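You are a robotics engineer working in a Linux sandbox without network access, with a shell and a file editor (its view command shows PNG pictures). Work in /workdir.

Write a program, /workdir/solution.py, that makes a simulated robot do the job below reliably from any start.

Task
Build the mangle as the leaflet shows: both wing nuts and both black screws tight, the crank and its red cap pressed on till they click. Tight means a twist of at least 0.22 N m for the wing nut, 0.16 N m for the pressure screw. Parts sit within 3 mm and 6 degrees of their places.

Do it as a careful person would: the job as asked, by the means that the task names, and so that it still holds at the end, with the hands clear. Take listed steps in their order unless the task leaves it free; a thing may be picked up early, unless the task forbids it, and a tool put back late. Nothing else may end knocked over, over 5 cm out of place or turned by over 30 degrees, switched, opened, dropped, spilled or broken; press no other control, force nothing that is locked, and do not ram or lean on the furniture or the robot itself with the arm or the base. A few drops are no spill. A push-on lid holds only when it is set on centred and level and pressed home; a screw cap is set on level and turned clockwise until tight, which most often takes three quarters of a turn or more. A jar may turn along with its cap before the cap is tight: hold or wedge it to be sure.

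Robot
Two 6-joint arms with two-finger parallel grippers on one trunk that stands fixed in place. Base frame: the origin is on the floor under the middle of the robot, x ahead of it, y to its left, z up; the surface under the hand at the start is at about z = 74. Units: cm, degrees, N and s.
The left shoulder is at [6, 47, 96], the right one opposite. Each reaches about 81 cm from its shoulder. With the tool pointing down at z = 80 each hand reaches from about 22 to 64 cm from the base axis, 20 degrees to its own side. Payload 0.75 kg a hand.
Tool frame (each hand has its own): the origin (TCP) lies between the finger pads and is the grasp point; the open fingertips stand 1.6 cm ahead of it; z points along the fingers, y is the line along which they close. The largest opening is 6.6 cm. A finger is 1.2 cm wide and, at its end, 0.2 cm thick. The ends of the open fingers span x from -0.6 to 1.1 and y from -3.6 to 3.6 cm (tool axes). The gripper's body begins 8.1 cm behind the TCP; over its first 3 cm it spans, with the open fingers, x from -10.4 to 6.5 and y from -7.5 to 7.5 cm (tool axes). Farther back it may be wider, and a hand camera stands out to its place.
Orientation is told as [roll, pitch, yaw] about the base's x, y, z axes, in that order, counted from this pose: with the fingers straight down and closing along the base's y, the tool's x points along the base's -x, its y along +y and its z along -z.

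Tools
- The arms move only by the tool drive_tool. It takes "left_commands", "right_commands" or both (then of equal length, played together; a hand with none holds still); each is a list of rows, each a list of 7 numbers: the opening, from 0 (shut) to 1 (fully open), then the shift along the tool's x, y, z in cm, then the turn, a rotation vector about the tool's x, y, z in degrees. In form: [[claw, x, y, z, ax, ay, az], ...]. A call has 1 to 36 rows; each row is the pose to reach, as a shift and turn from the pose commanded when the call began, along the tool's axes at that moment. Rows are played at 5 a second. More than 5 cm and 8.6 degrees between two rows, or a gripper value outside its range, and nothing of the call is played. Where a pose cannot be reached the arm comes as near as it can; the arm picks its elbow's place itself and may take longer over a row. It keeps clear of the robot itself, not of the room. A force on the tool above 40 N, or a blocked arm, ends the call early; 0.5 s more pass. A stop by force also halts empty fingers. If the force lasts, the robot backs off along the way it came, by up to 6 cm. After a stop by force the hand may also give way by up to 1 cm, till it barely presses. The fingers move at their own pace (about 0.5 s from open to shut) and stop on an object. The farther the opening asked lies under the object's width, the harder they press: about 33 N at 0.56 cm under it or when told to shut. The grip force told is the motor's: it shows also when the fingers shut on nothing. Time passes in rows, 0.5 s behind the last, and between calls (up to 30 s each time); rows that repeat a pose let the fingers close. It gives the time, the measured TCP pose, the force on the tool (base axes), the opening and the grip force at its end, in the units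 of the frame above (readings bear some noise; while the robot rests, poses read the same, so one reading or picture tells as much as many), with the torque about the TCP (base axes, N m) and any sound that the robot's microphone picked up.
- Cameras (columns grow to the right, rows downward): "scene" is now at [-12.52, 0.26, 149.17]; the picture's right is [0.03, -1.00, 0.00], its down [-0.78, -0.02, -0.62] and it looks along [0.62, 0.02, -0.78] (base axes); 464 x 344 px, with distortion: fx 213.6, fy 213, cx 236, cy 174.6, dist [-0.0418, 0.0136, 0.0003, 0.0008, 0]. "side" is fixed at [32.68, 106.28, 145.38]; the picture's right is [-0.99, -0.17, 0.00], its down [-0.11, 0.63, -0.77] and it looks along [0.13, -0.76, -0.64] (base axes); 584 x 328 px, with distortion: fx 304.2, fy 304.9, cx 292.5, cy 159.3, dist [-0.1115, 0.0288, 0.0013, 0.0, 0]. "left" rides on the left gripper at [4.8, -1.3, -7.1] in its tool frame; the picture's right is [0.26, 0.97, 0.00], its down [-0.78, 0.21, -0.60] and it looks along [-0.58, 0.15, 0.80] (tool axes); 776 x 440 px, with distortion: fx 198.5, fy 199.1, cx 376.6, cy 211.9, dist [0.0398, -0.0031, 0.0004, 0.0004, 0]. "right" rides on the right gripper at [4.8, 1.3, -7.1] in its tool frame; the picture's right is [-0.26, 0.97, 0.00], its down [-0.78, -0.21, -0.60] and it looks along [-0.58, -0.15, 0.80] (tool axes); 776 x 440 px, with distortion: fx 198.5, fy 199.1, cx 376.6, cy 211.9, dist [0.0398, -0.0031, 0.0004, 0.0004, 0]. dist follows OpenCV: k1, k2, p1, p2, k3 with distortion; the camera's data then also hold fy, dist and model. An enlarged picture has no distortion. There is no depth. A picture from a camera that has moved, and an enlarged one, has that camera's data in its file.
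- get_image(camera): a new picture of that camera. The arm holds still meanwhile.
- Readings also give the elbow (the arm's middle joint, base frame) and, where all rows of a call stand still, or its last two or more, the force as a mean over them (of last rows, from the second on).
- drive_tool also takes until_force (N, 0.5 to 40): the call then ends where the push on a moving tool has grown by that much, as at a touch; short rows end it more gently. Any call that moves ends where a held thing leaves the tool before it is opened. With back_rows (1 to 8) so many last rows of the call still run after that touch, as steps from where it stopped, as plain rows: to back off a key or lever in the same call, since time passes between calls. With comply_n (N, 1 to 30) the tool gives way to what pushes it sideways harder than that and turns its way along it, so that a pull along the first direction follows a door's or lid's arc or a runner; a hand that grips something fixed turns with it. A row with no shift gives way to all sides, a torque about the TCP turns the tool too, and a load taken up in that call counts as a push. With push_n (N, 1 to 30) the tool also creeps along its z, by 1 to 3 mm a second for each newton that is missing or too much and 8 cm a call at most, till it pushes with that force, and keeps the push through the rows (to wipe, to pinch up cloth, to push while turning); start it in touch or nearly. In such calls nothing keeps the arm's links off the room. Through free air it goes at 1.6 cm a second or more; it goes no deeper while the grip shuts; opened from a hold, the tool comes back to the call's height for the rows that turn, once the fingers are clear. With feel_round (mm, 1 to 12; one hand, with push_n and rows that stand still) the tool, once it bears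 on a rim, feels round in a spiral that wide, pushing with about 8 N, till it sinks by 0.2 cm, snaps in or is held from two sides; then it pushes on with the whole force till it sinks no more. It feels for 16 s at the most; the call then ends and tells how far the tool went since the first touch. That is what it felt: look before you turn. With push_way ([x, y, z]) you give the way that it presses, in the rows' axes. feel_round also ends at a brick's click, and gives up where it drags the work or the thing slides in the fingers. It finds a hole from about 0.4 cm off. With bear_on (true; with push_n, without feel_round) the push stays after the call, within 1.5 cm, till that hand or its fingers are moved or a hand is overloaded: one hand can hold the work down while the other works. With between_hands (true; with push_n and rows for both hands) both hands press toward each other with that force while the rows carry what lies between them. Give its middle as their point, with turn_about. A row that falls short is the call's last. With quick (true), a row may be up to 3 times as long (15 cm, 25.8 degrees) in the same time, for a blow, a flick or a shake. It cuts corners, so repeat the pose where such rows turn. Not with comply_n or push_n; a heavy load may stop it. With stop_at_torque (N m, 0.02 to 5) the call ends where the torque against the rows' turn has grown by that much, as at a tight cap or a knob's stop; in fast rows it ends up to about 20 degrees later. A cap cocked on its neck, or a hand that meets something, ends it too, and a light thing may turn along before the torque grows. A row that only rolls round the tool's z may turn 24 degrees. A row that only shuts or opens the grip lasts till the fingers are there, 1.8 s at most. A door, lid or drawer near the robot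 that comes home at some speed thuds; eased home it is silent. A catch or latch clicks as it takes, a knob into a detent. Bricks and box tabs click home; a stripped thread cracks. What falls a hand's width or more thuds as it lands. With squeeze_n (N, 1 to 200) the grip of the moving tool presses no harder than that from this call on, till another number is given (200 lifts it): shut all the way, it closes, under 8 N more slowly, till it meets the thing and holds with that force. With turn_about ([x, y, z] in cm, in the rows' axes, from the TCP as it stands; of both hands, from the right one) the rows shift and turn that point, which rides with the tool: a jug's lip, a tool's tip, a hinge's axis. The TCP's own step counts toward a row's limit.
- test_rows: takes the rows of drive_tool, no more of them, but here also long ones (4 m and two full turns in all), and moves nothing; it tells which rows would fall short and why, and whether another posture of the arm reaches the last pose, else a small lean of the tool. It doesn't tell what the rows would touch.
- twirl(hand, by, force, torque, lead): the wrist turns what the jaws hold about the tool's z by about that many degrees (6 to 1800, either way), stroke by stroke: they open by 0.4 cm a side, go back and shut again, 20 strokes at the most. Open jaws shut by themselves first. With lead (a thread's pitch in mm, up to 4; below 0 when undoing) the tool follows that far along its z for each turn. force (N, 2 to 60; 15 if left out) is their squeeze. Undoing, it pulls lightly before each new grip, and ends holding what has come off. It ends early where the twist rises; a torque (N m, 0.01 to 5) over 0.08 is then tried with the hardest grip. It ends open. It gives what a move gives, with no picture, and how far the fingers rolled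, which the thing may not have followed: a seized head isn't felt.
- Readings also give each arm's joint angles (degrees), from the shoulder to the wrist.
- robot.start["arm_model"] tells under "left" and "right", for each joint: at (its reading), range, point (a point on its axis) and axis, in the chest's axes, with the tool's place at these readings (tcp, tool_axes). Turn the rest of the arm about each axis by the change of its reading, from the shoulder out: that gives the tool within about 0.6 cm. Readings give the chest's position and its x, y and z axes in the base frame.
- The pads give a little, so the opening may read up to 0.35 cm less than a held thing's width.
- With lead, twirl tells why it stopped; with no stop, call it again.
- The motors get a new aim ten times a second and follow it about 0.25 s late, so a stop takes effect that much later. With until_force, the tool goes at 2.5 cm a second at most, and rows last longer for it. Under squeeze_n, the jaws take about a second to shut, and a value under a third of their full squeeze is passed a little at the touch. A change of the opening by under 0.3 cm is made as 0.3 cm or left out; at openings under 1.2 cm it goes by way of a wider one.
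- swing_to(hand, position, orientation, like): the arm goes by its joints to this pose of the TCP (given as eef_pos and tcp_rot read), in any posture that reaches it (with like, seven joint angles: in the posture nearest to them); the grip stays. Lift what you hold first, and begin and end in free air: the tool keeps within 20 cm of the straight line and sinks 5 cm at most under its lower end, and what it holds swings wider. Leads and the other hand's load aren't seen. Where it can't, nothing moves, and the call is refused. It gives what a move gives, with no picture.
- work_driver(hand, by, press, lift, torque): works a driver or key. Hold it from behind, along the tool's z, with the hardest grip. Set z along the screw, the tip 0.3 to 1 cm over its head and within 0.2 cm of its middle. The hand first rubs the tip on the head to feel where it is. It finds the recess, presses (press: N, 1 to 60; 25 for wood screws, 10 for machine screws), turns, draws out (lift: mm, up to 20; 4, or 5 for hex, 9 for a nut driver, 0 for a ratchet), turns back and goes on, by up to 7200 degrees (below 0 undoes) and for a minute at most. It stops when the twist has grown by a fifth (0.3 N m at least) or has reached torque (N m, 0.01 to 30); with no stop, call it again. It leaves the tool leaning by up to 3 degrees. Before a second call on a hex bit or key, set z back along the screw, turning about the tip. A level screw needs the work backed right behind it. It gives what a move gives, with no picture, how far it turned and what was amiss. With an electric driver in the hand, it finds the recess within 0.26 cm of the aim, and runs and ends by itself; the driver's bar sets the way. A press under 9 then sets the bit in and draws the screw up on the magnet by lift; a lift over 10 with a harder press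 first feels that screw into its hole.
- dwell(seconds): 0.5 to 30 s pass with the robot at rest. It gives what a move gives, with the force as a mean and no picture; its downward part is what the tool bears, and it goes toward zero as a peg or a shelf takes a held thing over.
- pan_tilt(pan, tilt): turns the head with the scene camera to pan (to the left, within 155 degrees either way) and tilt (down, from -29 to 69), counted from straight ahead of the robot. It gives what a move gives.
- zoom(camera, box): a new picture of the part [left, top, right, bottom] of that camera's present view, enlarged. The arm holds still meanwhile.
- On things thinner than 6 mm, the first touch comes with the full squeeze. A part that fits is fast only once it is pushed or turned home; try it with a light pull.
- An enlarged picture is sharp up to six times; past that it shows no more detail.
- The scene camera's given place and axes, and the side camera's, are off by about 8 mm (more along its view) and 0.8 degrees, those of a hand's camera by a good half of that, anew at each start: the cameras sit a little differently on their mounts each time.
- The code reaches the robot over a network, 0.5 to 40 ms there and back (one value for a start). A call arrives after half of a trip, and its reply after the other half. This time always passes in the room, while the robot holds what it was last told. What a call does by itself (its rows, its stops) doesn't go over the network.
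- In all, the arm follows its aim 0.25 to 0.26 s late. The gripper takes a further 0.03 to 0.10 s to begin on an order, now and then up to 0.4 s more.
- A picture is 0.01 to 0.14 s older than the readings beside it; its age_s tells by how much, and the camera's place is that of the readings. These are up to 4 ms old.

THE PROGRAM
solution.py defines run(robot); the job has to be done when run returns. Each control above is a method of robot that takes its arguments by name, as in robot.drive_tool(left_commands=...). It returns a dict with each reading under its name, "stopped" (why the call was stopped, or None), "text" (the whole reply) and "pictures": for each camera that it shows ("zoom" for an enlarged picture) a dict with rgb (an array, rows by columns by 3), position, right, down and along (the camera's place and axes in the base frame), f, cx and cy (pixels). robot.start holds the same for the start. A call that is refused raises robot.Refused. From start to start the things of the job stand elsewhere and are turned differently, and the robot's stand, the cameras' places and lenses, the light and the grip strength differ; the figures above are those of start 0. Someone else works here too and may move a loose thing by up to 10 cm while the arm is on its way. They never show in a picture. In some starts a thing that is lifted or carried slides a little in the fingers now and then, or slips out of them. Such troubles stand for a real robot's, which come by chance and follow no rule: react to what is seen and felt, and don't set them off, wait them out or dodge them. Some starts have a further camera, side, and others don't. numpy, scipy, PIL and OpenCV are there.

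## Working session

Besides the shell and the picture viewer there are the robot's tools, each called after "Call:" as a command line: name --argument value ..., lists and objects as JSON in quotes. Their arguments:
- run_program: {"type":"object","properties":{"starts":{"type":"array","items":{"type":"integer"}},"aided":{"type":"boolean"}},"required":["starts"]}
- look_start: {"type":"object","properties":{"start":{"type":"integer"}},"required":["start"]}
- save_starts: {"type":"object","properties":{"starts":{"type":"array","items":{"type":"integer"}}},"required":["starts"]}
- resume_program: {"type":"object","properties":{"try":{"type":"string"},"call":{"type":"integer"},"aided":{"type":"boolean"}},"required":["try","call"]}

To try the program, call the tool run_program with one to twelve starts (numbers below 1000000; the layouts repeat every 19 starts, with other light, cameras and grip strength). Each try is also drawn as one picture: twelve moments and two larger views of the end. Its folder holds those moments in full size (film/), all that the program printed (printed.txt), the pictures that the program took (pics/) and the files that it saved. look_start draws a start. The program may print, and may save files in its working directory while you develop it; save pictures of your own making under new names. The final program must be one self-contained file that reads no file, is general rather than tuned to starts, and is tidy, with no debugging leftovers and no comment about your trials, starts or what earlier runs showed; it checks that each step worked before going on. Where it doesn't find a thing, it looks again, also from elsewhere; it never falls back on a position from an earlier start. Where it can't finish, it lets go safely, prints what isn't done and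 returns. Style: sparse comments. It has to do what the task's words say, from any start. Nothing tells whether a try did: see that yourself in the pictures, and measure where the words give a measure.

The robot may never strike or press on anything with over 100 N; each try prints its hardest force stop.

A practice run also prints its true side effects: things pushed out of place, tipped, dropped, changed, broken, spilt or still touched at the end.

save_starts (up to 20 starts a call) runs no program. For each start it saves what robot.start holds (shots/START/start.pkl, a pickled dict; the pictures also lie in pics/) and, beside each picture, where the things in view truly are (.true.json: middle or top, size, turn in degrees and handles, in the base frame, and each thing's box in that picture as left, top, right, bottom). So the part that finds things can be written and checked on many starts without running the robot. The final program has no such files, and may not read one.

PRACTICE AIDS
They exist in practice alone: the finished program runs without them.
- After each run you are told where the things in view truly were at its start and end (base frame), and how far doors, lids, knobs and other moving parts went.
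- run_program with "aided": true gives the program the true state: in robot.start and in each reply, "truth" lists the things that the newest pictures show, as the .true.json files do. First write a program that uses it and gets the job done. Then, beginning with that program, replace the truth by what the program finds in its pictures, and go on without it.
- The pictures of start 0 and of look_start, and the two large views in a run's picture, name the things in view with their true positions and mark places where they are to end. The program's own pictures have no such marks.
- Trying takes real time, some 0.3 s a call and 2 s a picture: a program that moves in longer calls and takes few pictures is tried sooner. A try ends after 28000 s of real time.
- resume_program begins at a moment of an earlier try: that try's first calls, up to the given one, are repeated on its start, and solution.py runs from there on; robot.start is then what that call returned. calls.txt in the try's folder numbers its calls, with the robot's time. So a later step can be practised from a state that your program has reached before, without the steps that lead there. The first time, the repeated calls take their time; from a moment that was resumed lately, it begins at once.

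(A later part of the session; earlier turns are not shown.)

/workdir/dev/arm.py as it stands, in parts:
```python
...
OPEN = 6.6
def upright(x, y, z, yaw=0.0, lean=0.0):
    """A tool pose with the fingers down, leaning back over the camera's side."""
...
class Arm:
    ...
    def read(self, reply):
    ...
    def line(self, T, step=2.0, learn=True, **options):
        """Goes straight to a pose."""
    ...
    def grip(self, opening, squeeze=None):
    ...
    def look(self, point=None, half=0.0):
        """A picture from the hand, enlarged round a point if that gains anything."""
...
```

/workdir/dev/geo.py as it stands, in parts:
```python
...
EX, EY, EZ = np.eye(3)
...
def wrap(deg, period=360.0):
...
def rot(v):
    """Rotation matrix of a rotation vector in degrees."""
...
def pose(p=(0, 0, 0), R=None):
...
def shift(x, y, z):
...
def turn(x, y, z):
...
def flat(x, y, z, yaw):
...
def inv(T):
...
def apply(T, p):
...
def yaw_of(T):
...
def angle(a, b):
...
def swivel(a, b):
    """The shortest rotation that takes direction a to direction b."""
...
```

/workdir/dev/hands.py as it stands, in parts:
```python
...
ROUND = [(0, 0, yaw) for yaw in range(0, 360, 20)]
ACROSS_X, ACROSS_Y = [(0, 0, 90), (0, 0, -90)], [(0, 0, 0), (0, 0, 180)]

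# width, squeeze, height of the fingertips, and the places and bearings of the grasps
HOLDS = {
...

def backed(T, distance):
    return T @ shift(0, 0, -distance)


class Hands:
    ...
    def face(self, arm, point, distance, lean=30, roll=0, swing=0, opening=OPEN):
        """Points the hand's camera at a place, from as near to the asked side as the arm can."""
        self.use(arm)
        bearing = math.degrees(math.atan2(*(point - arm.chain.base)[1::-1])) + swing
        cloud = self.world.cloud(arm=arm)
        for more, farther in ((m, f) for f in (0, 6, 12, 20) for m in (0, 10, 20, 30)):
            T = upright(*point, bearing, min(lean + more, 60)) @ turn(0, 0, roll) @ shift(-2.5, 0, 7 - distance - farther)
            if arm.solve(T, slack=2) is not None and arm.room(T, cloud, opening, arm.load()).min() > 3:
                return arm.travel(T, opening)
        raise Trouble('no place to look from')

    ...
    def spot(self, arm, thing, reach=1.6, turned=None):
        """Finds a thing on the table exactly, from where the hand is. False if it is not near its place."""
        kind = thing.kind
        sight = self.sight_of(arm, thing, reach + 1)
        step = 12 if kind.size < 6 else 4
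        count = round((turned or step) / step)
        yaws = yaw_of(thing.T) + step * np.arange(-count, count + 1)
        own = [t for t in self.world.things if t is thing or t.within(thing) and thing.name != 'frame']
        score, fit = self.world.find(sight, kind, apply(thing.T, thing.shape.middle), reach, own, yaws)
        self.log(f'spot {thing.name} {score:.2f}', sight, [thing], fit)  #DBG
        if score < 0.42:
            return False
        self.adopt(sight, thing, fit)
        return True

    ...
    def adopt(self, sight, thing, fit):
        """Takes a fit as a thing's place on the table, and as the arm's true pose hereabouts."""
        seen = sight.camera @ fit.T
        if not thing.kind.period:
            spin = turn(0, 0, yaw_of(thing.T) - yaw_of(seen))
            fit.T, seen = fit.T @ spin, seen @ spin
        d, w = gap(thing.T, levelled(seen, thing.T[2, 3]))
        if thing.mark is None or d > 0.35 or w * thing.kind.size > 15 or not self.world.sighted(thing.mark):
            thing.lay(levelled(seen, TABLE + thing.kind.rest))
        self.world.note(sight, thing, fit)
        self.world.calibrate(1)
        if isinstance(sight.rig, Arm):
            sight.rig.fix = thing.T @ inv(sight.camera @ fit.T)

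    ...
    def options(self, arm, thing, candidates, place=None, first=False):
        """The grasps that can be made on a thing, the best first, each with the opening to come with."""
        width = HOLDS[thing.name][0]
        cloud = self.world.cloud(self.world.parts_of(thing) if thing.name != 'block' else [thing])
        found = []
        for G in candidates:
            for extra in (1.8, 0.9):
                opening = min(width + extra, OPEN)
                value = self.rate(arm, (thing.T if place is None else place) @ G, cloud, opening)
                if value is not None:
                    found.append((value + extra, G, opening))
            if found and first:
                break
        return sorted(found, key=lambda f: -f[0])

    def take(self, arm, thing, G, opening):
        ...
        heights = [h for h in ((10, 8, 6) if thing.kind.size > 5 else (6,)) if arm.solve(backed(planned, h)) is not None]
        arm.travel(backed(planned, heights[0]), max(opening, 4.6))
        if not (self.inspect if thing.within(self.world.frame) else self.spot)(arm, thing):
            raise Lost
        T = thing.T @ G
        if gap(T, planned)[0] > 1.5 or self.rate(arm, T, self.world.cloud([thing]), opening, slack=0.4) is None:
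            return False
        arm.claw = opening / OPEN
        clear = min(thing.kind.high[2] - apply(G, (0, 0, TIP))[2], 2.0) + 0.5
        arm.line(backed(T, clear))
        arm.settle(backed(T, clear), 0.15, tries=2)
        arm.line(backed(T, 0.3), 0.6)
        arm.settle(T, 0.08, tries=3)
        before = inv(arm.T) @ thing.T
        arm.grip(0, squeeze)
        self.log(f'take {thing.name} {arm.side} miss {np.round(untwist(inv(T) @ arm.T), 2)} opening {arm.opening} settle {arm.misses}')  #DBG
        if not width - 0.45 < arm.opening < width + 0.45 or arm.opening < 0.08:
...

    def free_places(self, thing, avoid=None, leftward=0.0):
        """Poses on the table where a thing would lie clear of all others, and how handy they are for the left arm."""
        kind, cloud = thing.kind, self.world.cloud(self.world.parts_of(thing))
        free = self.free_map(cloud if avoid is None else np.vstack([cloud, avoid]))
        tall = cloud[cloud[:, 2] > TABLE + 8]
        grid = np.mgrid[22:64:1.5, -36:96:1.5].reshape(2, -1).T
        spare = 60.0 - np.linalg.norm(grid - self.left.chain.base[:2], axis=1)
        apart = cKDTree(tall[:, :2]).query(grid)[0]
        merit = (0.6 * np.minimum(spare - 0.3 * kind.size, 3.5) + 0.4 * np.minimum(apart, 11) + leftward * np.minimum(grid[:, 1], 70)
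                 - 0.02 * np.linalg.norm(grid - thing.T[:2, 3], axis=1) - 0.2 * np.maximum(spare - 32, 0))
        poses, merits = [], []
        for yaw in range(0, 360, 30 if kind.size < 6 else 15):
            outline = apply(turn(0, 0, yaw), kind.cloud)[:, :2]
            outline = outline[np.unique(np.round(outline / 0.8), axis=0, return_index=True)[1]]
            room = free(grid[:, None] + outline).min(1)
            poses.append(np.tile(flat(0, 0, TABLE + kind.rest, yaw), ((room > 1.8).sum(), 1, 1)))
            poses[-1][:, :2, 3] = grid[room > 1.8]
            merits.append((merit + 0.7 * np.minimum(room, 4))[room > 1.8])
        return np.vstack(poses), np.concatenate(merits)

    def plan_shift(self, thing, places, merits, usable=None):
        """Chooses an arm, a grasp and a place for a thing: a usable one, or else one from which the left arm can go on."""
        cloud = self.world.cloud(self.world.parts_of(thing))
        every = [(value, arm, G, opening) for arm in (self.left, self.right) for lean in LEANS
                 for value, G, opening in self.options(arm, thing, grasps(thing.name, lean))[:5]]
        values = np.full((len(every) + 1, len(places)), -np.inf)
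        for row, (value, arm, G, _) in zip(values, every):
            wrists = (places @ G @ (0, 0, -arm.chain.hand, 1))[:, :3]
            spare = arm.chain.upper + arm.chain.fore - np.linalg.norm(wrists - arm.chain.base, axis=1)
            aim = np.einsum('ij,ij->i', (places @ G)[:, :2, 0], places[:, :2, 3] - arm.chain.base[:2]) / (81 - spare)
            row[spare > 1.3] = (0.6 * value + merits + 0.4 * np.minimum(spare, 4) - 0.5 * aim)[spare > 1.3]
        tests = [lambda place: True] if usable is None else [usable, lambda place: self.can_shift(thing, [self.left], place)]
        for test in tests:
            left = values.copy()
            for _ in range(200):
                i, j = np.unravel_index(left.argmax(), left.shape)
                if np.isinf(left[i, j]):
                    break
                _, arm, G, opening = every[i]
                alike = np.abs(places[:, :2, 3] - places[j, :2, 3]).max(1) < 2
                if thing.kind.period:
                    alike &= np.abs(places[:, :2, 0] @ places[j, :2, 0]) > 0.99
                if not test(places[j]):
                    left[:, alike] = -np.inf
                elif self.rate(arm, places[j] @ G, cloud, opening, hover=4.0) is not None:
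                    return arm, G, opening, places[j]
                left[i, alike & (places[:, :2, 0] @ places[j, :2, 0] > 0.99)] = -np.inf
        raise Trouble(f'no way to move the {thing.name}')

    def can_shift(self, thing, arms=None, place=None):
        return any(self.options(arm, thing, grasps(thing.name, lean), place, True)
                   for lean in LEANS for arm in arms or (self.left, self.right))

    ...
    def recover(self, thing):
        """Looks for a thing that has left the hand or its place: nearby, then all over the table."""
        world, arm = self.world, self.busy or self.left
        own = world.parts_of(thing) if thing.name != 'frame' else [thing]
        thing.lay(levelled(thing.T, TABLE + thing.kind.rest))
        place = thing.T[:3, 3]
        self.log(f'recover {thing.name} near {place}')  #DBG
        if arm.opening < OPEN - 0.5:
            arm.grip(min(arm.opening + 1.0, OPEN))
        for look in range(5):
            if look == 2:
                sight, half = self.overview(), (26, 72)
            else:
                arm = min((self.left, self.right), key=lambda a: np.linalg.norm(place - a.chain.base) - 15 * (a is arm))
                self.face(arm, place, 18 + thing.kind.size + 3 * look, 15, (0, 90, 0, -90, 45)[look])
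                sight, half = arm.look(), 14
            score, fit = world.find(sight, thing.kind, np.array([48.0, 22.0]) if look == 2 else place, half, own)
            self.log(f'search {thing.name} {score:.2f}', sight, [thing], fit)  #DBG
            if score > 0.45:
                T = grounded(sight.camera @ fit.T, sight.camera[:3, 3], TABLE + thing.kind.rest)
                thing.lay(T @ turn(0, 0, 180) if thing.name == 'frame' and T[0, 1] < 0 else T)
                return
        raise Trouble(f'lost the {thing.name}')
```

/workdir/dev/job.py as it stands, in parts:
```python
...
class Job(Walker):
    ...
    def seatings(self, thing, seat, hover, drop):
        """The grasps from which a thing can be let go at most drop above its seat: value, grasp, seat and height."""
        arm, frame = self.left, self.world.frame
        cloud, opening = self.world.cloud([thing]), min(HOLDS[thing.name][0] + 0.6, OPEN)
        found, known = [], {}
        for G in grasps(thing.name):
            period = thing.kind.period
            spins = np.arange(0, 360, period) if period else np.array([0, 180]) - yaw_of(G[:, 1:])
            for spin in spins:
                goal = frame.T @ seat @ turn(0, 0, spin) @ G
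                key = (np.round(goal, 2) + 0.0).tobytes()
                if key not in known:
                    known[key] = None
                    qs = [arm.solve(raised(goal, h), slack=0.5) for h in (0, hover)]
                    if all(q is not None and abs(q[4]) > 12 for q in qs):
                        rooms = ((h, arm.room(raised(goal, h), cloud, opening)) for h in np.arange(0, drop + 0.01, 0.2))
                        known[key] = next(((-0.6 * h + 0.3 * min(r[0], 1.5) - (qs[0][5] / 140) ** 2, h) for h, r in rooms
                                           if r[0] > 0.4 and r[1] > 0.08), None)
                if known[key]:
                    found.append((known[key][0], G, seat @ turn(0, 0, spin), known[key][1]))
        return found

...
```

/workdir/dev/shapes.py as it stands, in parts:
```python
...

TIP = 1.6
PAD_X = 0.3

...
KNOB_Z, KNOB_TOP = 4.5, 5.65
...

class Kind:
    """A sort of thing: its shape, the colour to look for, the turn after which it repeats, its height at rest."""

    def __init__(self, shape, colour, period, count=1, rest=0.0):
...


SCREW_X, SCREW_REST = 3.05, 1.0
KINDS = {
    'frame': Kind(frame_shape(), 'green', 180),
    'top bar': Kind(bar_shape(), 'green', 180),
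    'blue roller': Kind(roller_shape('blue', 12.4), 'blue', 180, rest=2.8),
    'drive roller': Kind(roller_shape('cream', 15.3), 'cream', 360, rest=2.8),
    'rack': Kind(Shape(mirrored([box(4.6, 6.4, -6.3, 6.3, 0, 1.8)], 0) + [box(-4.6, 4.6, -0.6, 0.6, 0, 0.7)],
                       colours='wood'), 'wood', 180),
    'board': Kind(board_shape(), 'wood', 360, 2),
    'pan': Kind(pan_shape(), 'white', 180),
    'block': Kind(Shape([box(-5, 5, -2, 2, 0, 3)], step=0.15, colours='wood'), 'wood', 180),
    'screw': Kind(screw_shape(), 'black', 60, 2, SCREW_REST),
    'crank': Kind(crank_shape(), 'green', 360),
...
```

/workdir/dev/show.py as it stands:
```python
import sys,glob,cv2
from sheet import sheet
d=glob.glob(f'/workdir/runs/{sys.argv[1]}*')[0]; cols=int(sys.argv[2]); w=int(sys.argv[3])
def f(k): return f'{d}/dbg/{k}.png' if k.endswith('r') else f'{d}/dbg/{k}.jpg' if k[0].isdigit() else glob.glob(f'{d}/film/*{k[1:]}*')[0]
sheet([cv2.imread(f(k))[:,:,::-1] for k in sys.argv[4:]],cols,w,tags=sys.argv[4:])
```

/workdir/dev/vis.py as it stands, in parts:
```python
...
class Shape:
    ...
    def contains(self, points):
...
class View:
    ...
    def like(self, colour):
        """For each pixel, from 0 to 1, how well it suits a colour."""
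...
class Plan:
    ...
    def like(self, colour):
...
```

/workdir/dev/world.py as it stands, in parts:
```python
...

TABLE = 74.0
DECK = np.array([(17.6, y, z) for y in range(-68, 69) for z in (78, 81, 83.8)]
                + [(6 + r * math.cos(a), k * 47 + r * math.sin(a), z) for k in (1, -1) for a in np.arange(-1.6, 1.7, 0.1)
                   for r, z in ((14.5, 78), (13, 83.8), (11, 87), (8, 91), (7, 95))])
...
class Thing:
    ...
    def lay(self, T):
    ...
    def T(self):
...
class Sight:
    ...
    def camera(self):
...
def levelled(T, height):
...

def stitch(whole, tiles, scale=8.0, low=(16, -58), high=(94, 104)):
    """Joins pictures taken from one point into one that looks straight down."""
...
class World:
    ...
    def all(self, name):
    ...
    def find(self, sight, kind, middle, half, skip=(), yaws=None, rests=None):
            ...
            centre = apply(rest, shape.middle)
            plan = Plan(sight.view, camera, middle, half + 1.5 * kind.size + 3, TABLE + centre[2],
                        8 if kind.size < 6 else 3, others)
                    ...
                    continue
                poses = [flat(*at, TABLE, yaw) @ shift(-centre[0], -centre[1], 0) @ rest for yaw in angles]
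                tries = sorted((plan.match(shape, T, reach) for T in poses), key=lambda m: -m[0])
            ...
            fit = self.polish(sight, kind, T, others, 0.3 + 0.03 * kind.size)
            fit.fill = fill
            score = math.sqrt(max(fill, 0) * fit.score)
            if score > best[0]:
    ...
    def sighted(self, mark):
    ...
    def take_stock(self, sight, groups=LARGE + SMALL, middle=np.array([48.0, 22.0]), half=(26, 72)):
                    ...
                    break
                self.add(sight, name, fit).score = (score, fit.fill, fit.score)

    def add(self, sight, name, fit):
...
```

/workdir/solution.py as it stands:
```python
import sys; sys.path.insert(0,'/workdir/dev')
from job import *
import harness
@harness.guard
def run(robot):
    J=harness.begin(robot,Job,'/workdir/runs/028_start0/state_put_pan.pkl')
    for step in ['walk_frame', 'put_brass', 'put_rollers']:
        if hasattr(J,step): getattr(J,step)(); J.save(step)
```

```bash
cd /workdir/dev; ./lg 033 | grep -v "locate 0" | sed -n 5,75p
```

```text
[97 163s] walk [54.96 18.27 -75.81] reach -9.4 goal [38. 20.27 -85. ] 4.7
[101 171s] tow grip 1.4 to [44.76 18.45 -56.49]
[102 173s] towed [-1.22 -0.42 -0.16] f [13.9 -0.7 -13.2] 1.4
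[103 174s] towed [-0.47 -0.2 -0.18] f [18. -0.1 -11.5] 1.4
[105 175s] relaxed [-0.52 -0.22 -0.14] f [-5.2 3.3 14.5] 1.4
[108 178s] frame [46.05 19.69 -53.92] off the guess [-0.43 1.2 2.57]
[108 178s] walk [46.05 19.69 -53.92] reach -12.1 goal [38. 20.27 -85. ] 4.7
[112 189s] tow grip 1.38 to [41.85 19.4 -68.97]
[113 191s] towed [-0.68 -0.34 0.58] f [12.5 -9.9 -12.9] 1.4
[114 192s] towed [-0.11 -0.41 0.54] f [10.3 -8. -15.6] 1.42
[115 193s] towed [0.49 -0.5 0.51] f [7.2 -2.8 -16.8] 1.46
[118 195s] relaxed [0.67 -0.53 0.44] f [1.6 -0.1 -4.2] 1.52
[121 197s] frame [42.05 19.77 -73.31] off the guess [0.46 0.75 -4.34]
[121 197s] walk [42.05 19.77 -73.31] reach 0.9 goal [38. 20.27 -85. ] 4.7
[125 208s] tow grip 1.4 to [38.9 17.9 -81.24]
[126 210s] towed [-2.39 -1.72 0.35] f [13.1 -4.3 -11.4] 1.4
[127 210s] towed [-1.14 -1.82 0.32] f [12.3 6.9 -12.5] 1.46
[128 211s] towed [-0.87 -1.74 0.29] f [7.8 19.4 -13. ] 1.56
[131 214s] relaxed [0.92 1.11 0.28] f [-3.5 2.2 5.6] 1.48
[134 217s] frame [38.26 17.06 -80.89] off the guess [-0.23 0.32 0.35]
[134 217s] walk [38.26 17.06 -80.89] reach 2.1 goal [38. 20.27 -85. ] 4.7
[138 222s] tow grip 1.4 to [38.27 21.22 -87.58]
[139 224s] towed [2.75 2.16 0.31] f [-4.8 -19.5 -14.8] 1.4
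[140 225s] towed [2.89 1.99 0.32] f [-12.2 -18.6 -13.9] 1.4
[141 226s] towed [0.22 0.15 0.3 ] f [-8.4 -14.6 -14. ] 1.4
[143 227s] relaxed [0.1 0.06 0.3 ] f [0.2 1.5 1.9] 1.4
[146 229s] frame [38.58 20.87 -90.29] off the guess [0.32 0.4 -2.7 ]
[146 229s] walk [38.58 20.87 -90.29] reach 5.1 goal [38.58 20.87 -90.29] 5.1
[146 229s] === saved walk_frame at call 146
[146 229s] fetch brass bearing lean 0 height 5.2
[148 234s] spot brass bearing 0.58 <11>
[148 234s] fetch brass bearing lean 0 height 5.2
[150 235s] spot brass bearing 0.00 <12>
[150 235s] recover brass bearing near [34.23 0.84 74. ]
[153 240s] search brass bearing 0.47 <13>
 harness.py", line 58, in run
 File "solution.py", line 8, in run
 job.py", line 166, in put_brass
 job.py", line 124, in drop_in
 hands.py", line 395, in persist
 job.py", line 114, in action
 job.py", line 46, in fetch
 hands.py", line 417, in bring
 hands.py", line 409, in shift_thing
 hands.py", line 395, in persist
 hands.py", line 406, in action
 hands.py", line 345, in plan_shift
world.Trouble: no way to move the brass bearing
```

```bash
cd /workdir/dev; python show.py 033 2 640 11 13
```

```text
(no output)
```

View /workdir/pics/a.png

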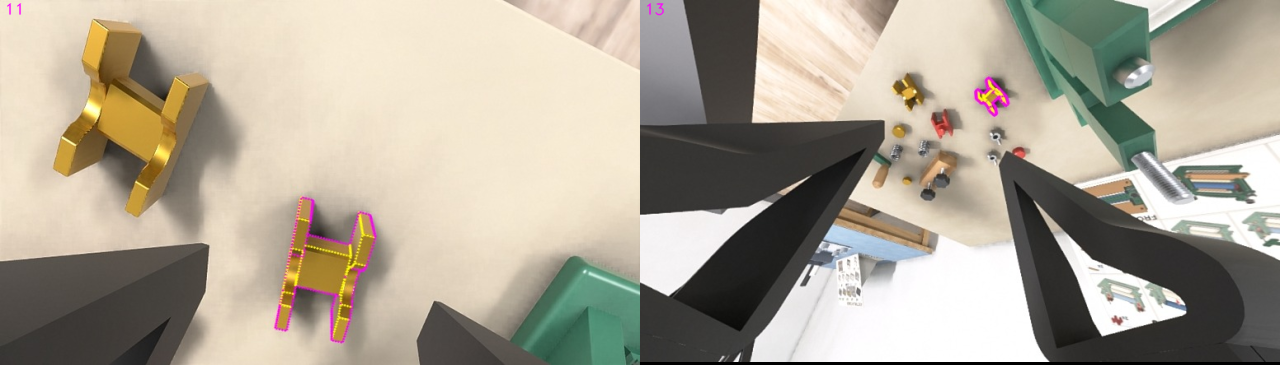

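```bash
cd /workdir/dev; grep -n "levelled\|grounded\|kind.rest\|HOLDS\[" *.py | grep -v "^t[0-9]" | cut -c1-170; sed -n '/^class Shape/,/^class View/p' vis.py | grep -n "def \|self\.[a-z_]* *=" | cut -c1-150
```

```text
hands.py:40:    _, _, tip, places = HOLDS[name]
hands.py:215:        d, w = gap(thing.T, levelled(seen, thing.T[2, 3]))
hands.py:217:            thing.lay(levelled(seen, TABLE + thing.kind.rest))
hands.py:238:        width = HOLDS[thing.name][0]
hands.py:254:        width, squeeze = HOLDS[thing.name][:2]
hands.py:313:            poses.append(np.tile(flat(0, 0, TABLE + kind.rest, yaw), ((room > 1.8).sum(), 1, 1)))
hands.py:361:        thing.lay(levelled(seen, TABLE + thing.kind.rest))
hands.py:367:        width = HOLDS[thing.name][0]
hands.py:425:        thing.lay(levelled(thing.T, TABLE + thing.kind.rest))
hands.py:440:                T = grounded(sight.camera @ fit.T, sight.camera[:3, 3], TABLE + thing.kind.rest)
job.py:20:        cloud, opening = self.world.cloud([thing]), min(HOLDS[thing.name][0] + 0.6, OPEN)
job.py:97:        arm.grip(min(HOLDS[thing.name][0] + 0.7, OPEN))
world.py:83:def levelled(T, height):
world.py:87:def grounded(T, eye, height):
world.py:88:    """A pose moved along the line of sight to a height, and levelled."""
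world.py:89:    return levelled(pose(eye + (T[:3, 3] - eye) * (height - eye[2]) / (T[2, 3] - eye[2]), T[:3, :3]), height)
world.py:220:        for rest in [shift(0, 0, kind.rest)] if rests is None else rests:
world.py:301:        T = grounded(sight.camera @ fit.T, sight.camera[:3, 3], TABLE + KINDS[name].rest)
world.py:312:            self.things.append(Thing('rack', levelled(pose((T + self.all('blue roller')[0].T)[:3, 3] / 2, T[:3, :3]), TABLE)))
4:    def __init__(self, solids, rims=(), step=0.2, plain=(), only=None, colours=None, creases=True):
5:        self.solids = list(solids) + list(plain)
6:        self.colours = colours if isinstance(colours, list) else [colours] * len(self.solids)
7:        self.vertices = np.vstack(list(solids) + list(rims) + list(plain))
26:        self.planes = np.vstack(planes).astype(np.float32)
27:        self.starts = np.cumsum([0] + [len(p) for p in planes[:-1]])
28:        self.middles = np.array([(v.min(0) + v.max(0)) / 2 for v in self.solids])
29:        self.radii = np.array([np.linalg.norm(v - m, axis=1).max() for v, m in zip(self.solids, self.middles)])
30:        self.middle = (self.vertices.min(0) + self.vertices.max(0)) / 2
34:    def _sample(self, edges, step, only):
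51:        self.links = (a[e], b[e], t[keep])
52:        self.points, self.along = points[keep], along[keep]
53:        self.n1, self.n2, self.sharp, self.colour = n1[e], n2[e], sharp[e], colour[e]
54:        self.inner = filled[keep] > 7
56:    def distance(self, points):
61:    def contains(self, points):
64:    def hides(self, points, eye, margin=0.03):
```

```bash
cd /workdir/dev; grep -n -A6 "^def swivel" geo.py; python - <<'E'
s=open('shapes.py').read()
s=s.replace("TIP = 1.6\n","TABLE = 74.0\nTIP = 1.6\n")
a=s.index("class Kind:"); b=s.index("SCREW_X, SCREW_REST")
s=s[:a]+'''def resting_poses(shape, centre, period):
    """The ways in which a thing comes to rest on the table, other than upright."""
    planes, found = ConvexHull(shape.vertices).equations, []
    heights = -planes @ np.r_[centre, 1]
    for plane, height in sorted(zip(planes, heights), key=lambda p: p[1]):
        n = plane[:3]
        azimuth = wrap(math.degrees(math.atan2(n[1], n[0])) - 10, period) + 10 if period and abs(n[2]) < 0.999 else 0
        R = rot((0, angle(n, -EZ), 0)) @ rot((0, 0, -azimuth))
        stable = (planes @ np.r_[centre + height * n, 1]).max() < 1e-6 and height < heights.min() + 1.2
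        if stable and all(angle(R[2], T[2, :3]) > 12 for T in [np.eye(4)] + found):
            found.append(pose((0, 0, TABLE - plane[3]), R))
    return found


class Kind:
    """A sort of thing: its shape, the colour to look for, the turn after which it repeats, its heights at rest."""

    def __init__(self, shape, colour, period, count=1, heights=(0.0,), tumbles=True):
        self.shape, self.colour, self.period, self.count = shape, colour, period, count
        self.low, self.high = shape.vertices.min(0), shape.vertices.max(0)
        self.size = np.linalg.norm((self.high - self.low)[:2]) / 2
        grid = np.stack(np.meshgrid(*[np.linspace(a + 0.05, b - 0.05, math.ceil((b - a) / 1.1) + 1)
                                      for a, b in zip(self.low, self.high)]), -1).reshape(-1, 3)
        points = np.vstack([shape.vertices, shape.points, grid[shape.contains(grid)]])
        self.cloud = points[np.unique(np.round(points / 0.6), axis=0, return_index=True)[1]]
        self.rests = [shift(0, 0, TABLE + height) for height in heights]
        if tumbles:
            hulls = [ConvexHull(solid) for solid in shape.solids]
            centre = np.average([h.points[h.vertices].mean(0) for h in hulls], 0, [h.volume for h in hulls])
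            self.rests += resting_poses(shape, centre, period)


'''+s[b:]
s=s.replace("'green', 180),\n    'top bar'","'green', 180, tumbles=False),\n    'top bar'")
s=s.replace("180, rest=2.8)","180, 1, (2.8, 2.0), False)").replace("360, rest=2.8)","360, 1, (2.8, 2.0), False)")
s=s.replace("colours='wood'), 'wood', 180),\n    'board'","colours='wood'), 'wood', 180, tumbles=False),\n    'board'")
s=s.replace("colours='wood'), 'wood', 180),\n    'screw'","colours='wood'), 'wood', 180, tumbles=False),\n    'screw'")
s=s.replace("60, 2, SCREW_REST)","60, 2, (SCREW_REST,))")
open('shapes.py','w').write(s)
s=open('world.py').read()
s=s.replace("TABLE = 74.0\n","")
a=s.index("def levelled"); b=s.index("def stitch")
s=s[:a]+'''def levelled(T, like):
    """A pose put at the height and the tilt of another."""
    return pose((*T[:2, 3], like[2, 3]), swivel(T[:3, :3] @ like[2, :3], EZ) @ T[:3, :3])


def grounded(T, eye, like):
    """A pose moved along the line of sight to the height of another, and levelled."""
    return levelled(pose(eye + (T[:3, 3] - eye) * (like[2, 3] - eye[2]) / (T[2, 3] - eye[2]), T[:3, :3]), like)


'''+s[b:]
s=s.replace("for rest in [shift(0, 0, kind.rest)] if rests is None else rests:","for rest in rests or kind.rests[:1]:")
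s=s.replace("half + 1.5 * kind.size + 3, TABLE + centre[2],","half + 1.5 * kind.size + 3, centre[2],")
s=s.replace("poses = [flat(*at, TABLE, yaw) @ shift","poses = [flat(*at, 0, yaw) @ shift")
s=s.replace("            fit.fill = fill\n","            fit.fill, fit.rest = fill, T\n")
s=s.replace("sight.camera[:3, 3], TABLE + KINDS[name].rest)","sight.camera[:3, 3], fit.rest)")
s=s.replace("T[:3, :3]), TABLE)))","T[:3, :3]), shift(0, 0, TABLE))))")
s=s.replace("self.add(sight, name, fit).score = (score, fit.fill, fit.score)","self.add(sight, name, fit)")
open('world.py','w').write(s)

s=open('hands.py').read()
a=s.index("# width, squeeze"); b=s.index("def backed")
s=s[:a]+'''# squeeze, height of the fingertips, and the places and bearings of the grasps
HOLDS = {
    'pan': (40, 0.6, [(0, y, yaw) for yaw in (0, 180) for y in (-4.85, 4.85)]),
    'brass bearing': (20, 0.9, ACROSS_X),
    'red bearing': (20, 1.1, ACROSS_X),
    'drive roller': (40, -1.0, ACROSS_Y),
    'blue roller': (40, -1.0, ACROSS_Y),
    'spring': (15, 1.3, ROUND),
    'button': (20, 0.55, ROUND),
    'top bar': (40, 0.3, ACROSS_Y),
    'wing nut': (25, 0.3, ACROSS_Y),
    'screw': (25, KNOB_Z - 0.1, [(0, 0, yaw) for yaw in range(0, 360, 60)]),
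    'block': (40, 1.4, ACROSS_Y),
    'board': (40, 0.25, [(0, 1.1, 0), (0, 1.1, 180)]),
    'crank': (40, 0.35, [(0, 0, 180)]),
    'cap': (30, 0.4, ROUND),
}
FLANGES = [(k * 0.985, 0, yaw) for k in (1, -1) for yaw in (0, 180)]
MORE_HOLDS = {
    'pan': [(x, k * 4.85, yaw) for x in (-4, 4) for k in (1, -1) for yaw in (0, 180)]
    + [(k * 8.35, 0, yaw) for k in (1, -1) for yaw in (90, -90)],
    'brass bearing': FLANGES, 'red bearing': FLANGES, 'wing nut': ACROSS_X, 'crank': [(0, 0, 0)],
}
LEANS = (0, 12, 24, 35, 45, -12, -24, -35, -45)
IN_SLOTS = ('brass bearing', 'red bearing', 'spring', 'button')


def span(name, G):
    """How wide a thing is between the pads."""
    return {'pan': 0.3, 'top bar': 2.6}.get(name) or np.ptp(KINDS[name].shape.vertices @ G[:3, 1])


def grasp(x, y, tip, yaw, lean=0.0, pad=PAD_X):
    """The tool's pose, in a thing's frame, with the fingertips at a height."""
    return upright(x, y, tip + 0.6, yaw, lean) @ shift(-pad, 0, 0.6 - TIP)


def grasps(name):
    """The grasps for fitting a thing."""
    _, tip, places = HOLDS[name]
    leans = (0, 12, 24) if name in IN_SLOTS else (15,) if name == 'pan' or 'roller' in name else (0,)
    found = [grasp(x, y, tip + 0.004 * lean * (name in IN_SLOTS), yaw, lean, 0.0 if name in ('wing nut', 'screw') else PAD_X)
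             for lean in leans for x, y, yaw in places]
    return [turn(roll, 0, 0) @ G for roll in (0, 12, -12, 24, -24, 34, -34) for G in found] if 'roller' in name else found


def shifting_grasps(name, T, lean):
    """The grasps on a thing, however it lies, that lean so far from the vertical."""
    _, tip, places = HOLDS[name]
    found = []
    for x, y, yaw in places + MORE_HOLDS.get(name, []):
        P = upright(x, y, tip + 0.6, yaw)
        up = (T @ P)[2]
        if abs(up[1]) < 0.15:
            P = P @ turn(0, math.degrees(math.atan2(-up[0], -up[2])) - lean, 0)
            found.append(pose(T[2, :3] * (0.004 * abs(lean) + max(TABLE + 0.85 - up[3], 0))) @ P @ shift(-PAD_X, 0, 0.6 - TIP))
    return found


'''+s[b:]
s=s.replace('''        yaws = yaw_of(thing.T) + step * np.arange(-count, count + 1)
''','''        yaws, rests = step * np.arange(-count, count + 1), [pose(thing.T[2, 3] * EZ, thing.T[:3, :3])]
''').replace("reach, own, yaws)","reach, own, yaws, rests)")
s=s.replace('''        if not thing.kind.period:
            spin = turn(0, 0, yaw_of(thing.T) - yaw_of(seen))
''','''        if not thing.kind.period:
            spin = turn(0, 0, yaw_of(inv(seen) @ thing.T))
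''')
s=s.replace("levelled(seen, thing.T[2, 3]))","levelled(seen, thing.T))").replace('''self.world.sighted(thing.mark):
            thing.lay(levelled(seen, TABLE + thing.kind.rest))''','''self.world.sighted(thing.mark):
            thing.lay(levelled(seen, thing.T))''')
s=s.replace('''        width = HOLDS[thing.name][0]
        cloud = self''','''        cloud = self''').replace("opening = min(width + extra, OPEN)","opening = min(span(thing.name, G) + extra, OPEN)")
s=s.replace("width, squeeze = HOLDS[thing.name][:2]","width, squeeze = span(thing.name, G), HOLDS[thing.name][0]")
s=s.replace("clear = min(thing.kind.high[2] - apply(G, (0, 0, TIP))[2], 2.0) + 0.5","clear = min(TIP - apply(inv(G), thing.shape.vertices)[:, 2].min(), 2.0) + 0.5")
s=s.replace('''    def free_places(self, thing, avoid=None, leftward=0.0):''','''    def free_places(self, thing, avoid=None, leftward=0.0, rest=0):''')
s=s.replace("outline = apply(turn(0, 0, yaw), kind.cloud)[:, :2]","lying = turn(0, 0, yaw) @ kind.rests[rest]\n            outline = apply(lying, kind.cloud)[:, :2]")
s=s.replace("np.tile(flat(0, 0, TABLE + kind.rest, yaw), (","np.tile(lying, (")
s=s.replace("self.options(arm, thing, grasps(thing.name, lean))[:5]]","self.options(arm, thing, shifting_grasps(thing.name, thing.T, lean))[:5]]")
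s=s.replace('''            row[spare > 1.3] = (0.6 * value + merits + 0.4 * np.minimum(spare, 4) - 0.5 * aim)[spare > 1.3]
''','''            up = places[:, 2] @ G
            fair = (spare > 1.3) & (np.abs(up[:, 1]) < 0.15) & (up[:, 2] < -0.6)
            row[fair] = (0.6 * value + merits + 0.4 * np.minimum(spare, 4) - 0.5 * aim)[fair]
''')
s=s.replace("return any(self.options(arm, thing, grasps(thing.name, lean), place, True)\n","T = thing.T if place is None else place\n        return any(self.options(arm, thing, shifting_grasps(thing.name, T, lean), T, True)\n")
s=s.replace("        thing.lay(levelled(seen, TABLE + thing.kind.rest))\n        arm.line(backed","        thing.lay(levelled(seen, place))\n        arm.line(backed")
s=s.replace('''        width = HOLDS[thing.name][0]
        if arm.opening < max(width - 0.6, 0.08):''','''        if arm.opening < max(span(thing.name, inv(thing.seat)) - 0.6, 0.08):''')
s=s.replace("thing.lay(levelled(thing.T, TABLE + thing.kind.rest))","thing.lay(flat(*thing.T[:2, 3], thing.kind.rests[0][2, 3], yaw_of(thing.T)))")
s=s.replace("sight, half = arm.look(), 14\n","sight, half = arm.look(place, 12 + thing.kind.size), 14\n")
s=s.replace("if look == 2 else place, half, own)","if look == 2 else place, half, own,\n                                    rests=thing.kind.rests)")
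s=s.replace("sight.camera[:3, 3], TABLE + thing.kind.rest)","sight.camera[:3, 3], fit.rest)")
s=s.replace("if score > 0.45:","if score > 0.4:")
open('hands.py','w').write(s)
s=open('job.py').read()
s=s.replace("cloud, opening = self.world.cloud([thing]), min(HOLDS[thing.name][0] + 0.6, OPEN)","cloud = self.world.cloud([thing])")
s=s.replace("            period = thing.kind.period\n","            period, opening = thing.kind.period, min(span(thing.name, G) + 0.6, OPEN)\n")
s=s.replace("arm.grip(min(HOLDS[thing.name][0] + 0.7, OPEN))","arm.grip(min(span(thing.name, inv(thing.seat)) + 0.7, OPEN))")
open('job.py','w').write(s)
E
python - <<'E'
import sys; sys.path.insert(0,'/workdir/dev')
from job import *
np.set_printoptions(precision=2,suppress=True)
for n,k in KINDS.items():
    print(n,[(tuple(np.round(T[2,:3],2).tolist()),round(float(T[2,3]-74),2)) for T in k.rests[1:]], [round(float(span(n,G)),2) for G in grasps(n)[:2]] if n in HOLDS else '')
E
```

```text
80:def swivel(a, b):
81-    """The shortest rotation that takes direction a to direction b."""
82-    axis = np.cross(unit(a), unit(b))
83-    n = np.linalg.norm(axis)
84-    return np.eye(3) if n < 1e-9 else rot(axis / n * angle(a, b))
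85-
86-
frame [] 
top bar [((-0.0, 0.0, -1.0), 2.58), ((-0.0, -0.33, -0.94), 2.6)] [2.6, 2.6]
blue roller [((0.0, 0.0, 1.0), 2.0)] [4.02, 4.02]
drive roller [((0.0, 0.0, 1.0), 2.0)] [4.02, 4.02]
rack [] 
board [((-0.0, 0.0, -1.0), 1.0)] [5.8, 5.8]
pan [((-0.0, 0.0, -1.0), 1.98)] [0.3, 0.3]
block [] [4.0, 4.0]
screw [((-0.0, 0.0, -1.0), 5.65), ((-0.87, -0.5, 0.0), 1.44), ((-0.84, -0.49, 0.23), 0.38), ((-1.0, 0.0, 0.0), 1.58), ((-0.97, -0.0, 0.26), 0.37)] [2.87, 2.87]
crank [((-0.03, 1.0, 0.0), 1.16), ((-0.03, -1.0, 0.0), 1.16), ((0.68, -0.09, -0.72), 1.88)] [2.33]
red bearing [((-1.0, 0.0, 0.0), 1.18), ((-0.0, -0.62, -0.78), 2.9), ((-0.0, -1.0, 0.0), 1.9), ((-0.0, 0.0, -1.0), 3.4)] [2.36, 2.36]
cap [((-0.0, 0.0, -1.0), 1.45), ((-1.0, 0.0, 0.0), 1.05)] [2.11, 2.1]
brass bearing [((-1.0, 0.0, 0.0), 1.18), ((-0.0, 0.0, -1.0), 2.2), ((-0.0, -1.0, 0.0), 1.9)] [2.36, 2.36]
button [((-0.0, 0.0, -1.0), 1.5), ((-0.73, 0.0, 0.68), 0.31), ((-1.0, 0.0, 0.0), 1.1)] [2.21, 2.2]
spring [((-1.0, 0.0, 0.0), 0.97), ((-0.0, 0.0, -1.0), 2.82)] [1.95, 1.94]
wing nut [((-0.34, -0.94, 0.0), 0.8), ((-0.0, -1.0, 0.0), 0.8), ((-0.34, 0.94, 0.0), 0.8), ((-0.0, -0.78, -0.63), 1.36), ((-0.66, 0.38, 0.65), 0.61), ((-0.66, -0.38, 0.65), 0.61), ((-0.0, 0.0, -1.0), 1.95)] [1.61, 1.61]
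```

```bash
cd /workdir/dev; python - <<'E'
s=open('shapes.py').read()
s=s.replace('''        if stable and all(angle(R[2], T[2, :3]) > 12 for T in [np.eye(4)] + found):
''','''        alike = np.ptp(np.sort(shape.vertices @ R[2]) - np.sort(shape.vertices[:, 2])) < 0.03
        if stable and not alike and all(angle(R[2], T[2, :3]) > 17 for T in [np.eye(4)] + found):
''')
open('shapes.py','w').write(s)
E
python drive.py 033 walk_frame :put_rollers
```

```text
033_start0 146
```

Call:
resume_program --try "033_start0" --call 146

```text
start 0: the program ran to its end; ended at 349 s after 105 calls; force stops 0; side effects: none; picture: runs/034_start0/film.png
truly, at the start (base frame, cm): mangle frame middle [55.0, 18.3, 83.8], turned -76.0 degrees; drip pan middle [63.8, -14.0, 75.0], turned -63.0 degrees; drive roller middle [44.7, 38.4, 76.8], turned -92.0 degrees; pressure roller middle [43.5, 46.1, 76.8], turned -92.0 degrees; top bar middle [35.6, 16.8, 75.3], turned -96.0 degrees; brass bearing middle [32.2, 0.1, 75.1], turned -85.0 degrees; sliding bearing middle [40.4, 1.4, 75.7], turned -98.0 degrees; coil spring middle [39.9, -11.9, 75.4], turned -96.0 degrees; spring button middle [34.6, -12.5, 74.7], turned -92.0 degrees; feed board middle [62.6, 56.1, 74.5], turned 6.0 degrees; brass bearing middle [31.9, -5.5, 75.1], turned -104.0 degrees; sliding bearing middle [38.6, -5.5, 75.7], turned -114.0 degrees; coil spring middle [36.9, -17.0, 75.4], turned -90.0 degrees; spring button middle [44.0, -24.0, 74.7], turned -64.0 degrees; feed board middle [48.4, 67.7, 74.5], turned -2.0 degrees; wing nut middle [46.4, -0.5, 75.0], turned -2.0 degrees
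truly, at the end (base frame, cm): mangle frame middle [38.5, 20.8, 83.8], turned -90.0 degrees; drip pan middle [38.6, 20.7, 76.6], turned -90.0 degrees; drive roller middle [44.7, 38.4, 76.8], turned -92.0 degrees; pressure roller middle [43.5, 46.1, 76.8], turned -92.0 degrees; top bar middle [45.7, 79.4, 75.3], turned 0.0 degrees; brass bearing middle [38.6, 31.2, 79.7], turned -90.0 degrees; sliding bearing middle [30.8, 69.0, 75.7], turned 0.0 degrees; coil spring middle [39.9, -11.9, 75.4], turned -96.0 degrees; spring button middle [34.6, -12.5, 74.7], turned -92.0 degrees; feed board middle [62.6, 56.1, 74.5], turned 6.0 degrees; brass bearing middle [38.4, 10.3, 79.7], turned -91.0 degrees; sliding bearing middle [38.6, -5.5, 75.7], turned -114.0 degrees; coil spring middle [36.9, -17.0, 75.4], turned -90.0 degrees; spring button middle [44.0, -24.0, 74.7], turned -64.0 degrees; feed board middle [48.4, 67.7, 74.5], turned -2.0 degrees; wing nut middle [46.4, -0.5, 75.0], turned -2.0 degrees
19, in persist
    raise Trouble(f'could not {what} the {thing.name}')
world.Trouble: could not put in the drive roller

real 111
```

```bash
cd /workdir/dev; ./lg 034 | sed -n 1,75p
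```

```text
[146 229s] fetch brass bearing lean 0 height 5.2
[148 233s] spot brass bearing 0.57 <1>
[148 233s] fetch brass bearing lean 0 height 5.2
[150 234s] spot brass bearing 0.00 <2>
[150 234s] recover brass bearing near [33.71 0.65 74. ]
[153 238s] search brass bearing 0.49 <3>
[153 238s] shift brass bearing by left to [52. 20.] 150 lean 0
[155 242s] spot brass bearing 0.55 <4>
[160 247s] take brass bearing left miss [0.19 -0.15 0.31 0.28 0.59 -0.01] opening 3.76 settle [0.27, 0.24, 0.09]
[163 254s] holds brass bearing 0.32 [-0.02 -0.01 -0.24 -0.55 -0.76 1.06] [-0.08 0.01 -0.06 -0.08 -0.18 0.13] <5>
[167 258s] fetch brass bearing lean 0 height 5.2
[169 262s] spot brass bearing 0.61 <6>
[174 267s] take brass bearing left miss [0.01 0.17 0.21 -0.31 0.37 0.16] opening 2.28 settle [0.13, 0.04]
[177 271s] locate 0.50 n 873 fix [-0.01 0.03 0. 0.18 -0.05 -0.05] <7>
[178 271s] holds brass bearing 0.33 [0.05 0.02 -0.16 0.1 -0.79 -0.24] [-0.02 0.02 -0.02 0.1 -0.15 -0.11] <8>
[180 273s] locate 0.49 n 818 fix [0. 0.04 0. 0.02 0.01 0.05] <9>
[181 273s] holds brass bearing 0.31 [0.06 -0. -0.14 0.18 -0.63 -0.14] [-0. 0.02 -0.01 0.25 -0.13 -0.01] <10>
[182 274s] settle [0.23, 0.04]
[183 276s] thread [0.03 0. -0.87] 0.2 f [0. -0.3 0.9]
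[184 277s] lower 9.65 [0. -0.06 -0.02] f [1.3 -0.5 0.3]
[185 278s] lower 8.16 [0.02 -0.02 -0.08] f [0.7 0.1 0.5]
[186 279s] lower 6.68 [0.04 0.12 0.12] f [0.9 1.2 1.6]
[187 281s] lower 5.20 [0.09 0.15 0.07] f [1.3 0.2 0.9]
[191 284s] locate 0.48 n 1011 fix [0.01 -0.02 -0. 0. -0.05 -0.04] <11>
[192 284s] inspect brass bearing 0.68 n 154 off [0.1 0.01 -0.05] [-0.37 -0.05 -0.08] <12>
[192 284s] fetch brass bearing lean 12 height 3.8
[194 289s] spot brass bearing 0.67 <13>
[200 296s] take brass bearing left miss [0.2 0.23 0.25 -0.52 0.53 -0.4 ] opening 2.32 settle [0.35, 0.24, 0.14, 0.18]
[203 299s] locate 0.57 n 1067 fix [0.03 0.03 0.03 0.05 -0.15 -0.07] <14>
[204 299s] holds brass bearing 0.35 [-0.09 0.01 -0.15 0.05 -0.42 -0.48] [-0.02 0. 0.03 0.11 -0.32 -0.38] <15>
[206 301s] locate 0.57 n 1004 fix [0.02 0.02 -0.01 -0.03 0.01 0.01] <16>
[207 301s] holds brass bearing 0.35 [-0.07 0.01 -0.18 -0.01 -0.09 -0.1 ] [0.01 0. 0.02 0.09 -0.23 -0.13] <17>
[210 303s] settle [0.18, 0.17, 0.16, 0.07]
[211 305s] thread [-0.08 0.01 -0.92] 0.4 f [-0.7 0.5 0. ]
[212 306s] lower 9.63 [0.01 0.03 0.05] f [-0.1 -0.4 1.5]
[213 308s] lower 8.17 [-0.06 0.03 -0.06] f [0.2 0.4 -0.3]
[214 309s] lower 6.71 [-0.01 0.05 0.01] f [0.6 -0.5 0.4]
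[215 310s] lower 5.26 [-0.06 0.02 -0.14] f [1.2 -0.2 1.1]
[216 312s] lower 3.80 [0. -0.03 -0.03] f [0.7 -0.1 -0.2]
[220 315s] locate 0.57 n 1135 fix [-0. -0.04 0.03 0.08 -0.03 0.04] <18>
[221 315s] inspect brass bearing 0.69 n 157 off [0.01 0. -0.08] [-0.44 0.29 -0.89] <19>
[221 315s] === saved put_brass at call 221
[221 315s] fetch drive roller lean 19 height 0.0
[223 320s] spot drive roller 0.00 <20>
[223 320s] recover drive roller near [43.25 38.64 76.8 ]
[226 322s] search drive roller 0.61 <21>
[226 322s] fetch drive roller lean 19 height 0.0
[228 325s] spot drive roller 0.00 <22>
[228 325s] recover drive roller near [43.3 38.62 76.8 ]
[231 327s] search drive roller 0.63 <23>
[231 327s] fetch drive roller lean 19 height 0.0
[233 330s] spot drive roller 0.00 <24>
[233 330s] recover drive roller near [43.8 38.57 76.8 ]
[236 333s] search drive roller 0.60 <25>
[236 333s] fetch drive roller lean 19 height 0.0
[238 335s] spot drive roller 0.00 <26>
[238 335s] recover drive roller near [43.81 38.61 76.8 ]
[241 338s] search drive roller 0.59 <27>
[241 338s] fetch drive roller lean 19 height 0.0
[243 341s] spot drive roller 0.00 <28>
[243 341s] recover drive roller near [43.77 38.57 76.8 ]
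[246 344s] search drive roller 0.63 <29>
[246 344s] fetch drive roller lean 19 height 0.0
[248 346s] spot drive roller 0.00 <30>
[248 346s] recover drive roller near [43.79 38.58 76.8 ]
[251 349s] search drive roller 0.63 <31>
 harness.py", line 58, in run
 File "solution.py", line 8, in run
 job.py", line 169, in put_rollers
 job.py", line 124, in drop_in
 hands.py", line 419, in persist
world.Trouble: could not put in the drive roller
```

```bash
cd /workdir/dev; python show.py 034 3 430 20 21 8 12 19 7; sed -n '/^class Plan/,$p' vis.py; sed -n '/^COLOURS\|^TINTS\|^HUES/,/^$/p' vis.py
```

```text
class Plan:
    """A picture as seen straight down from the camera's place, to scale at one height."""

    def __init__(self, view, camera, middle, half, height, scale, others=()):
        self.view, self.eye, self.height, self.scale = view, camera[:3, 3], height, scale
        self.corner = np.asarray(middle[:2], float) - half
        self.size = np.maximum(np.round(2 * np.broadcast_to(half, 2) * scale).astype(int), 2)
        grid = np.mgrid[:self.size[1], :self.size[0]][::-1].reshape(2, -1).T / scale + self.corner
        p = apply(inv(camera), np.c_[grid, np.full(len(grid), height)])
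        uv = view.project(p)
        uv[(p[:, 2] < 1) | (np.linalg.norm(p[:, :2], axis=1) > 2.4 * p[:, 2])] = -10
        self.uv = uv.reshape(self.size[1], self.size[0], 2).astype(np.float32)
        self.known = self.warp(1 - cv2.dilate(covered(view, others), np.ones((5, 5))))

    def warp(self, image):
        return cv2.remap(image, self.uv, None, cv2.INTER_LINEAR)

    def pixels(self, p):
        drop = (self.eye[2] - self.height) / np.maximum(self.eye[2] - p[:, 2:], 0.5)
        return (self.eye[:2] + (p[:, :2] - self.eye[:2]) * drop - self.corner) * self.scale

    def match(self, shape, T, reach):
        """The best shift of a shape up to reach (cm), by how its colours fill its silhouette."""
        hulls = [self.pixels(apply(T, s)) for s in shape.solids]
        band, reach = max(2, round(0.5 * self.scale)), max(1, round(reach * self.scale))
        low = np.floor(np.vstack(hulls).min(0)).astype(int) - band
        size = np.ceil(np.vstack(hulls).max(0)).astype(int) + band + 1 - low
        masks = {c: np.zeros(size[::-1], np.float32) for c in shape.colours if c}
        for hull, colour in zip(hulls, shape.colours):
            if colour:
                paint(masks[colour], hull - low)
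        whole = np.max(list(masks.values()), axis=0)
        score = 0
        for colour, mask in masks.items():
            edge = cv2.dilate(mask, np.ones((2 * band + 1,) * 2)) * (1 - whole)
            kernel = (mask - 0.7 * edge * mask.sum() / max(edge.sum(), 1)) / sum(m.sum() for m in masks.values())
            score = score + cv2.matchTemplate(self.window(colour, low - reach, size + 2 * reach), kernel, cv2.TM_CCORR)
        _, best, _, at = cv2.minMaxLoc(score)
        return best, shift(*(np.array(at) - reach) / self.scale, 0) @ T

    def like(self, colour):
        if not hasattr(self, colour):
            setattr(self, colour, self.warp(self.view.like(colour)) * self.known + 0.3 * (1 - self.known))
        return getattr(self, colour)

    def window(self, colour, low, size):
        move = np.array([[1, 0, -low[0]], [0, 1, -low[1]]], np.float32)
        return cv2.warpAffine(self.like(colour), move, tuple(map(int, size)), flags=cv2.INTER_NEAREST, borderValue=0.3)
```

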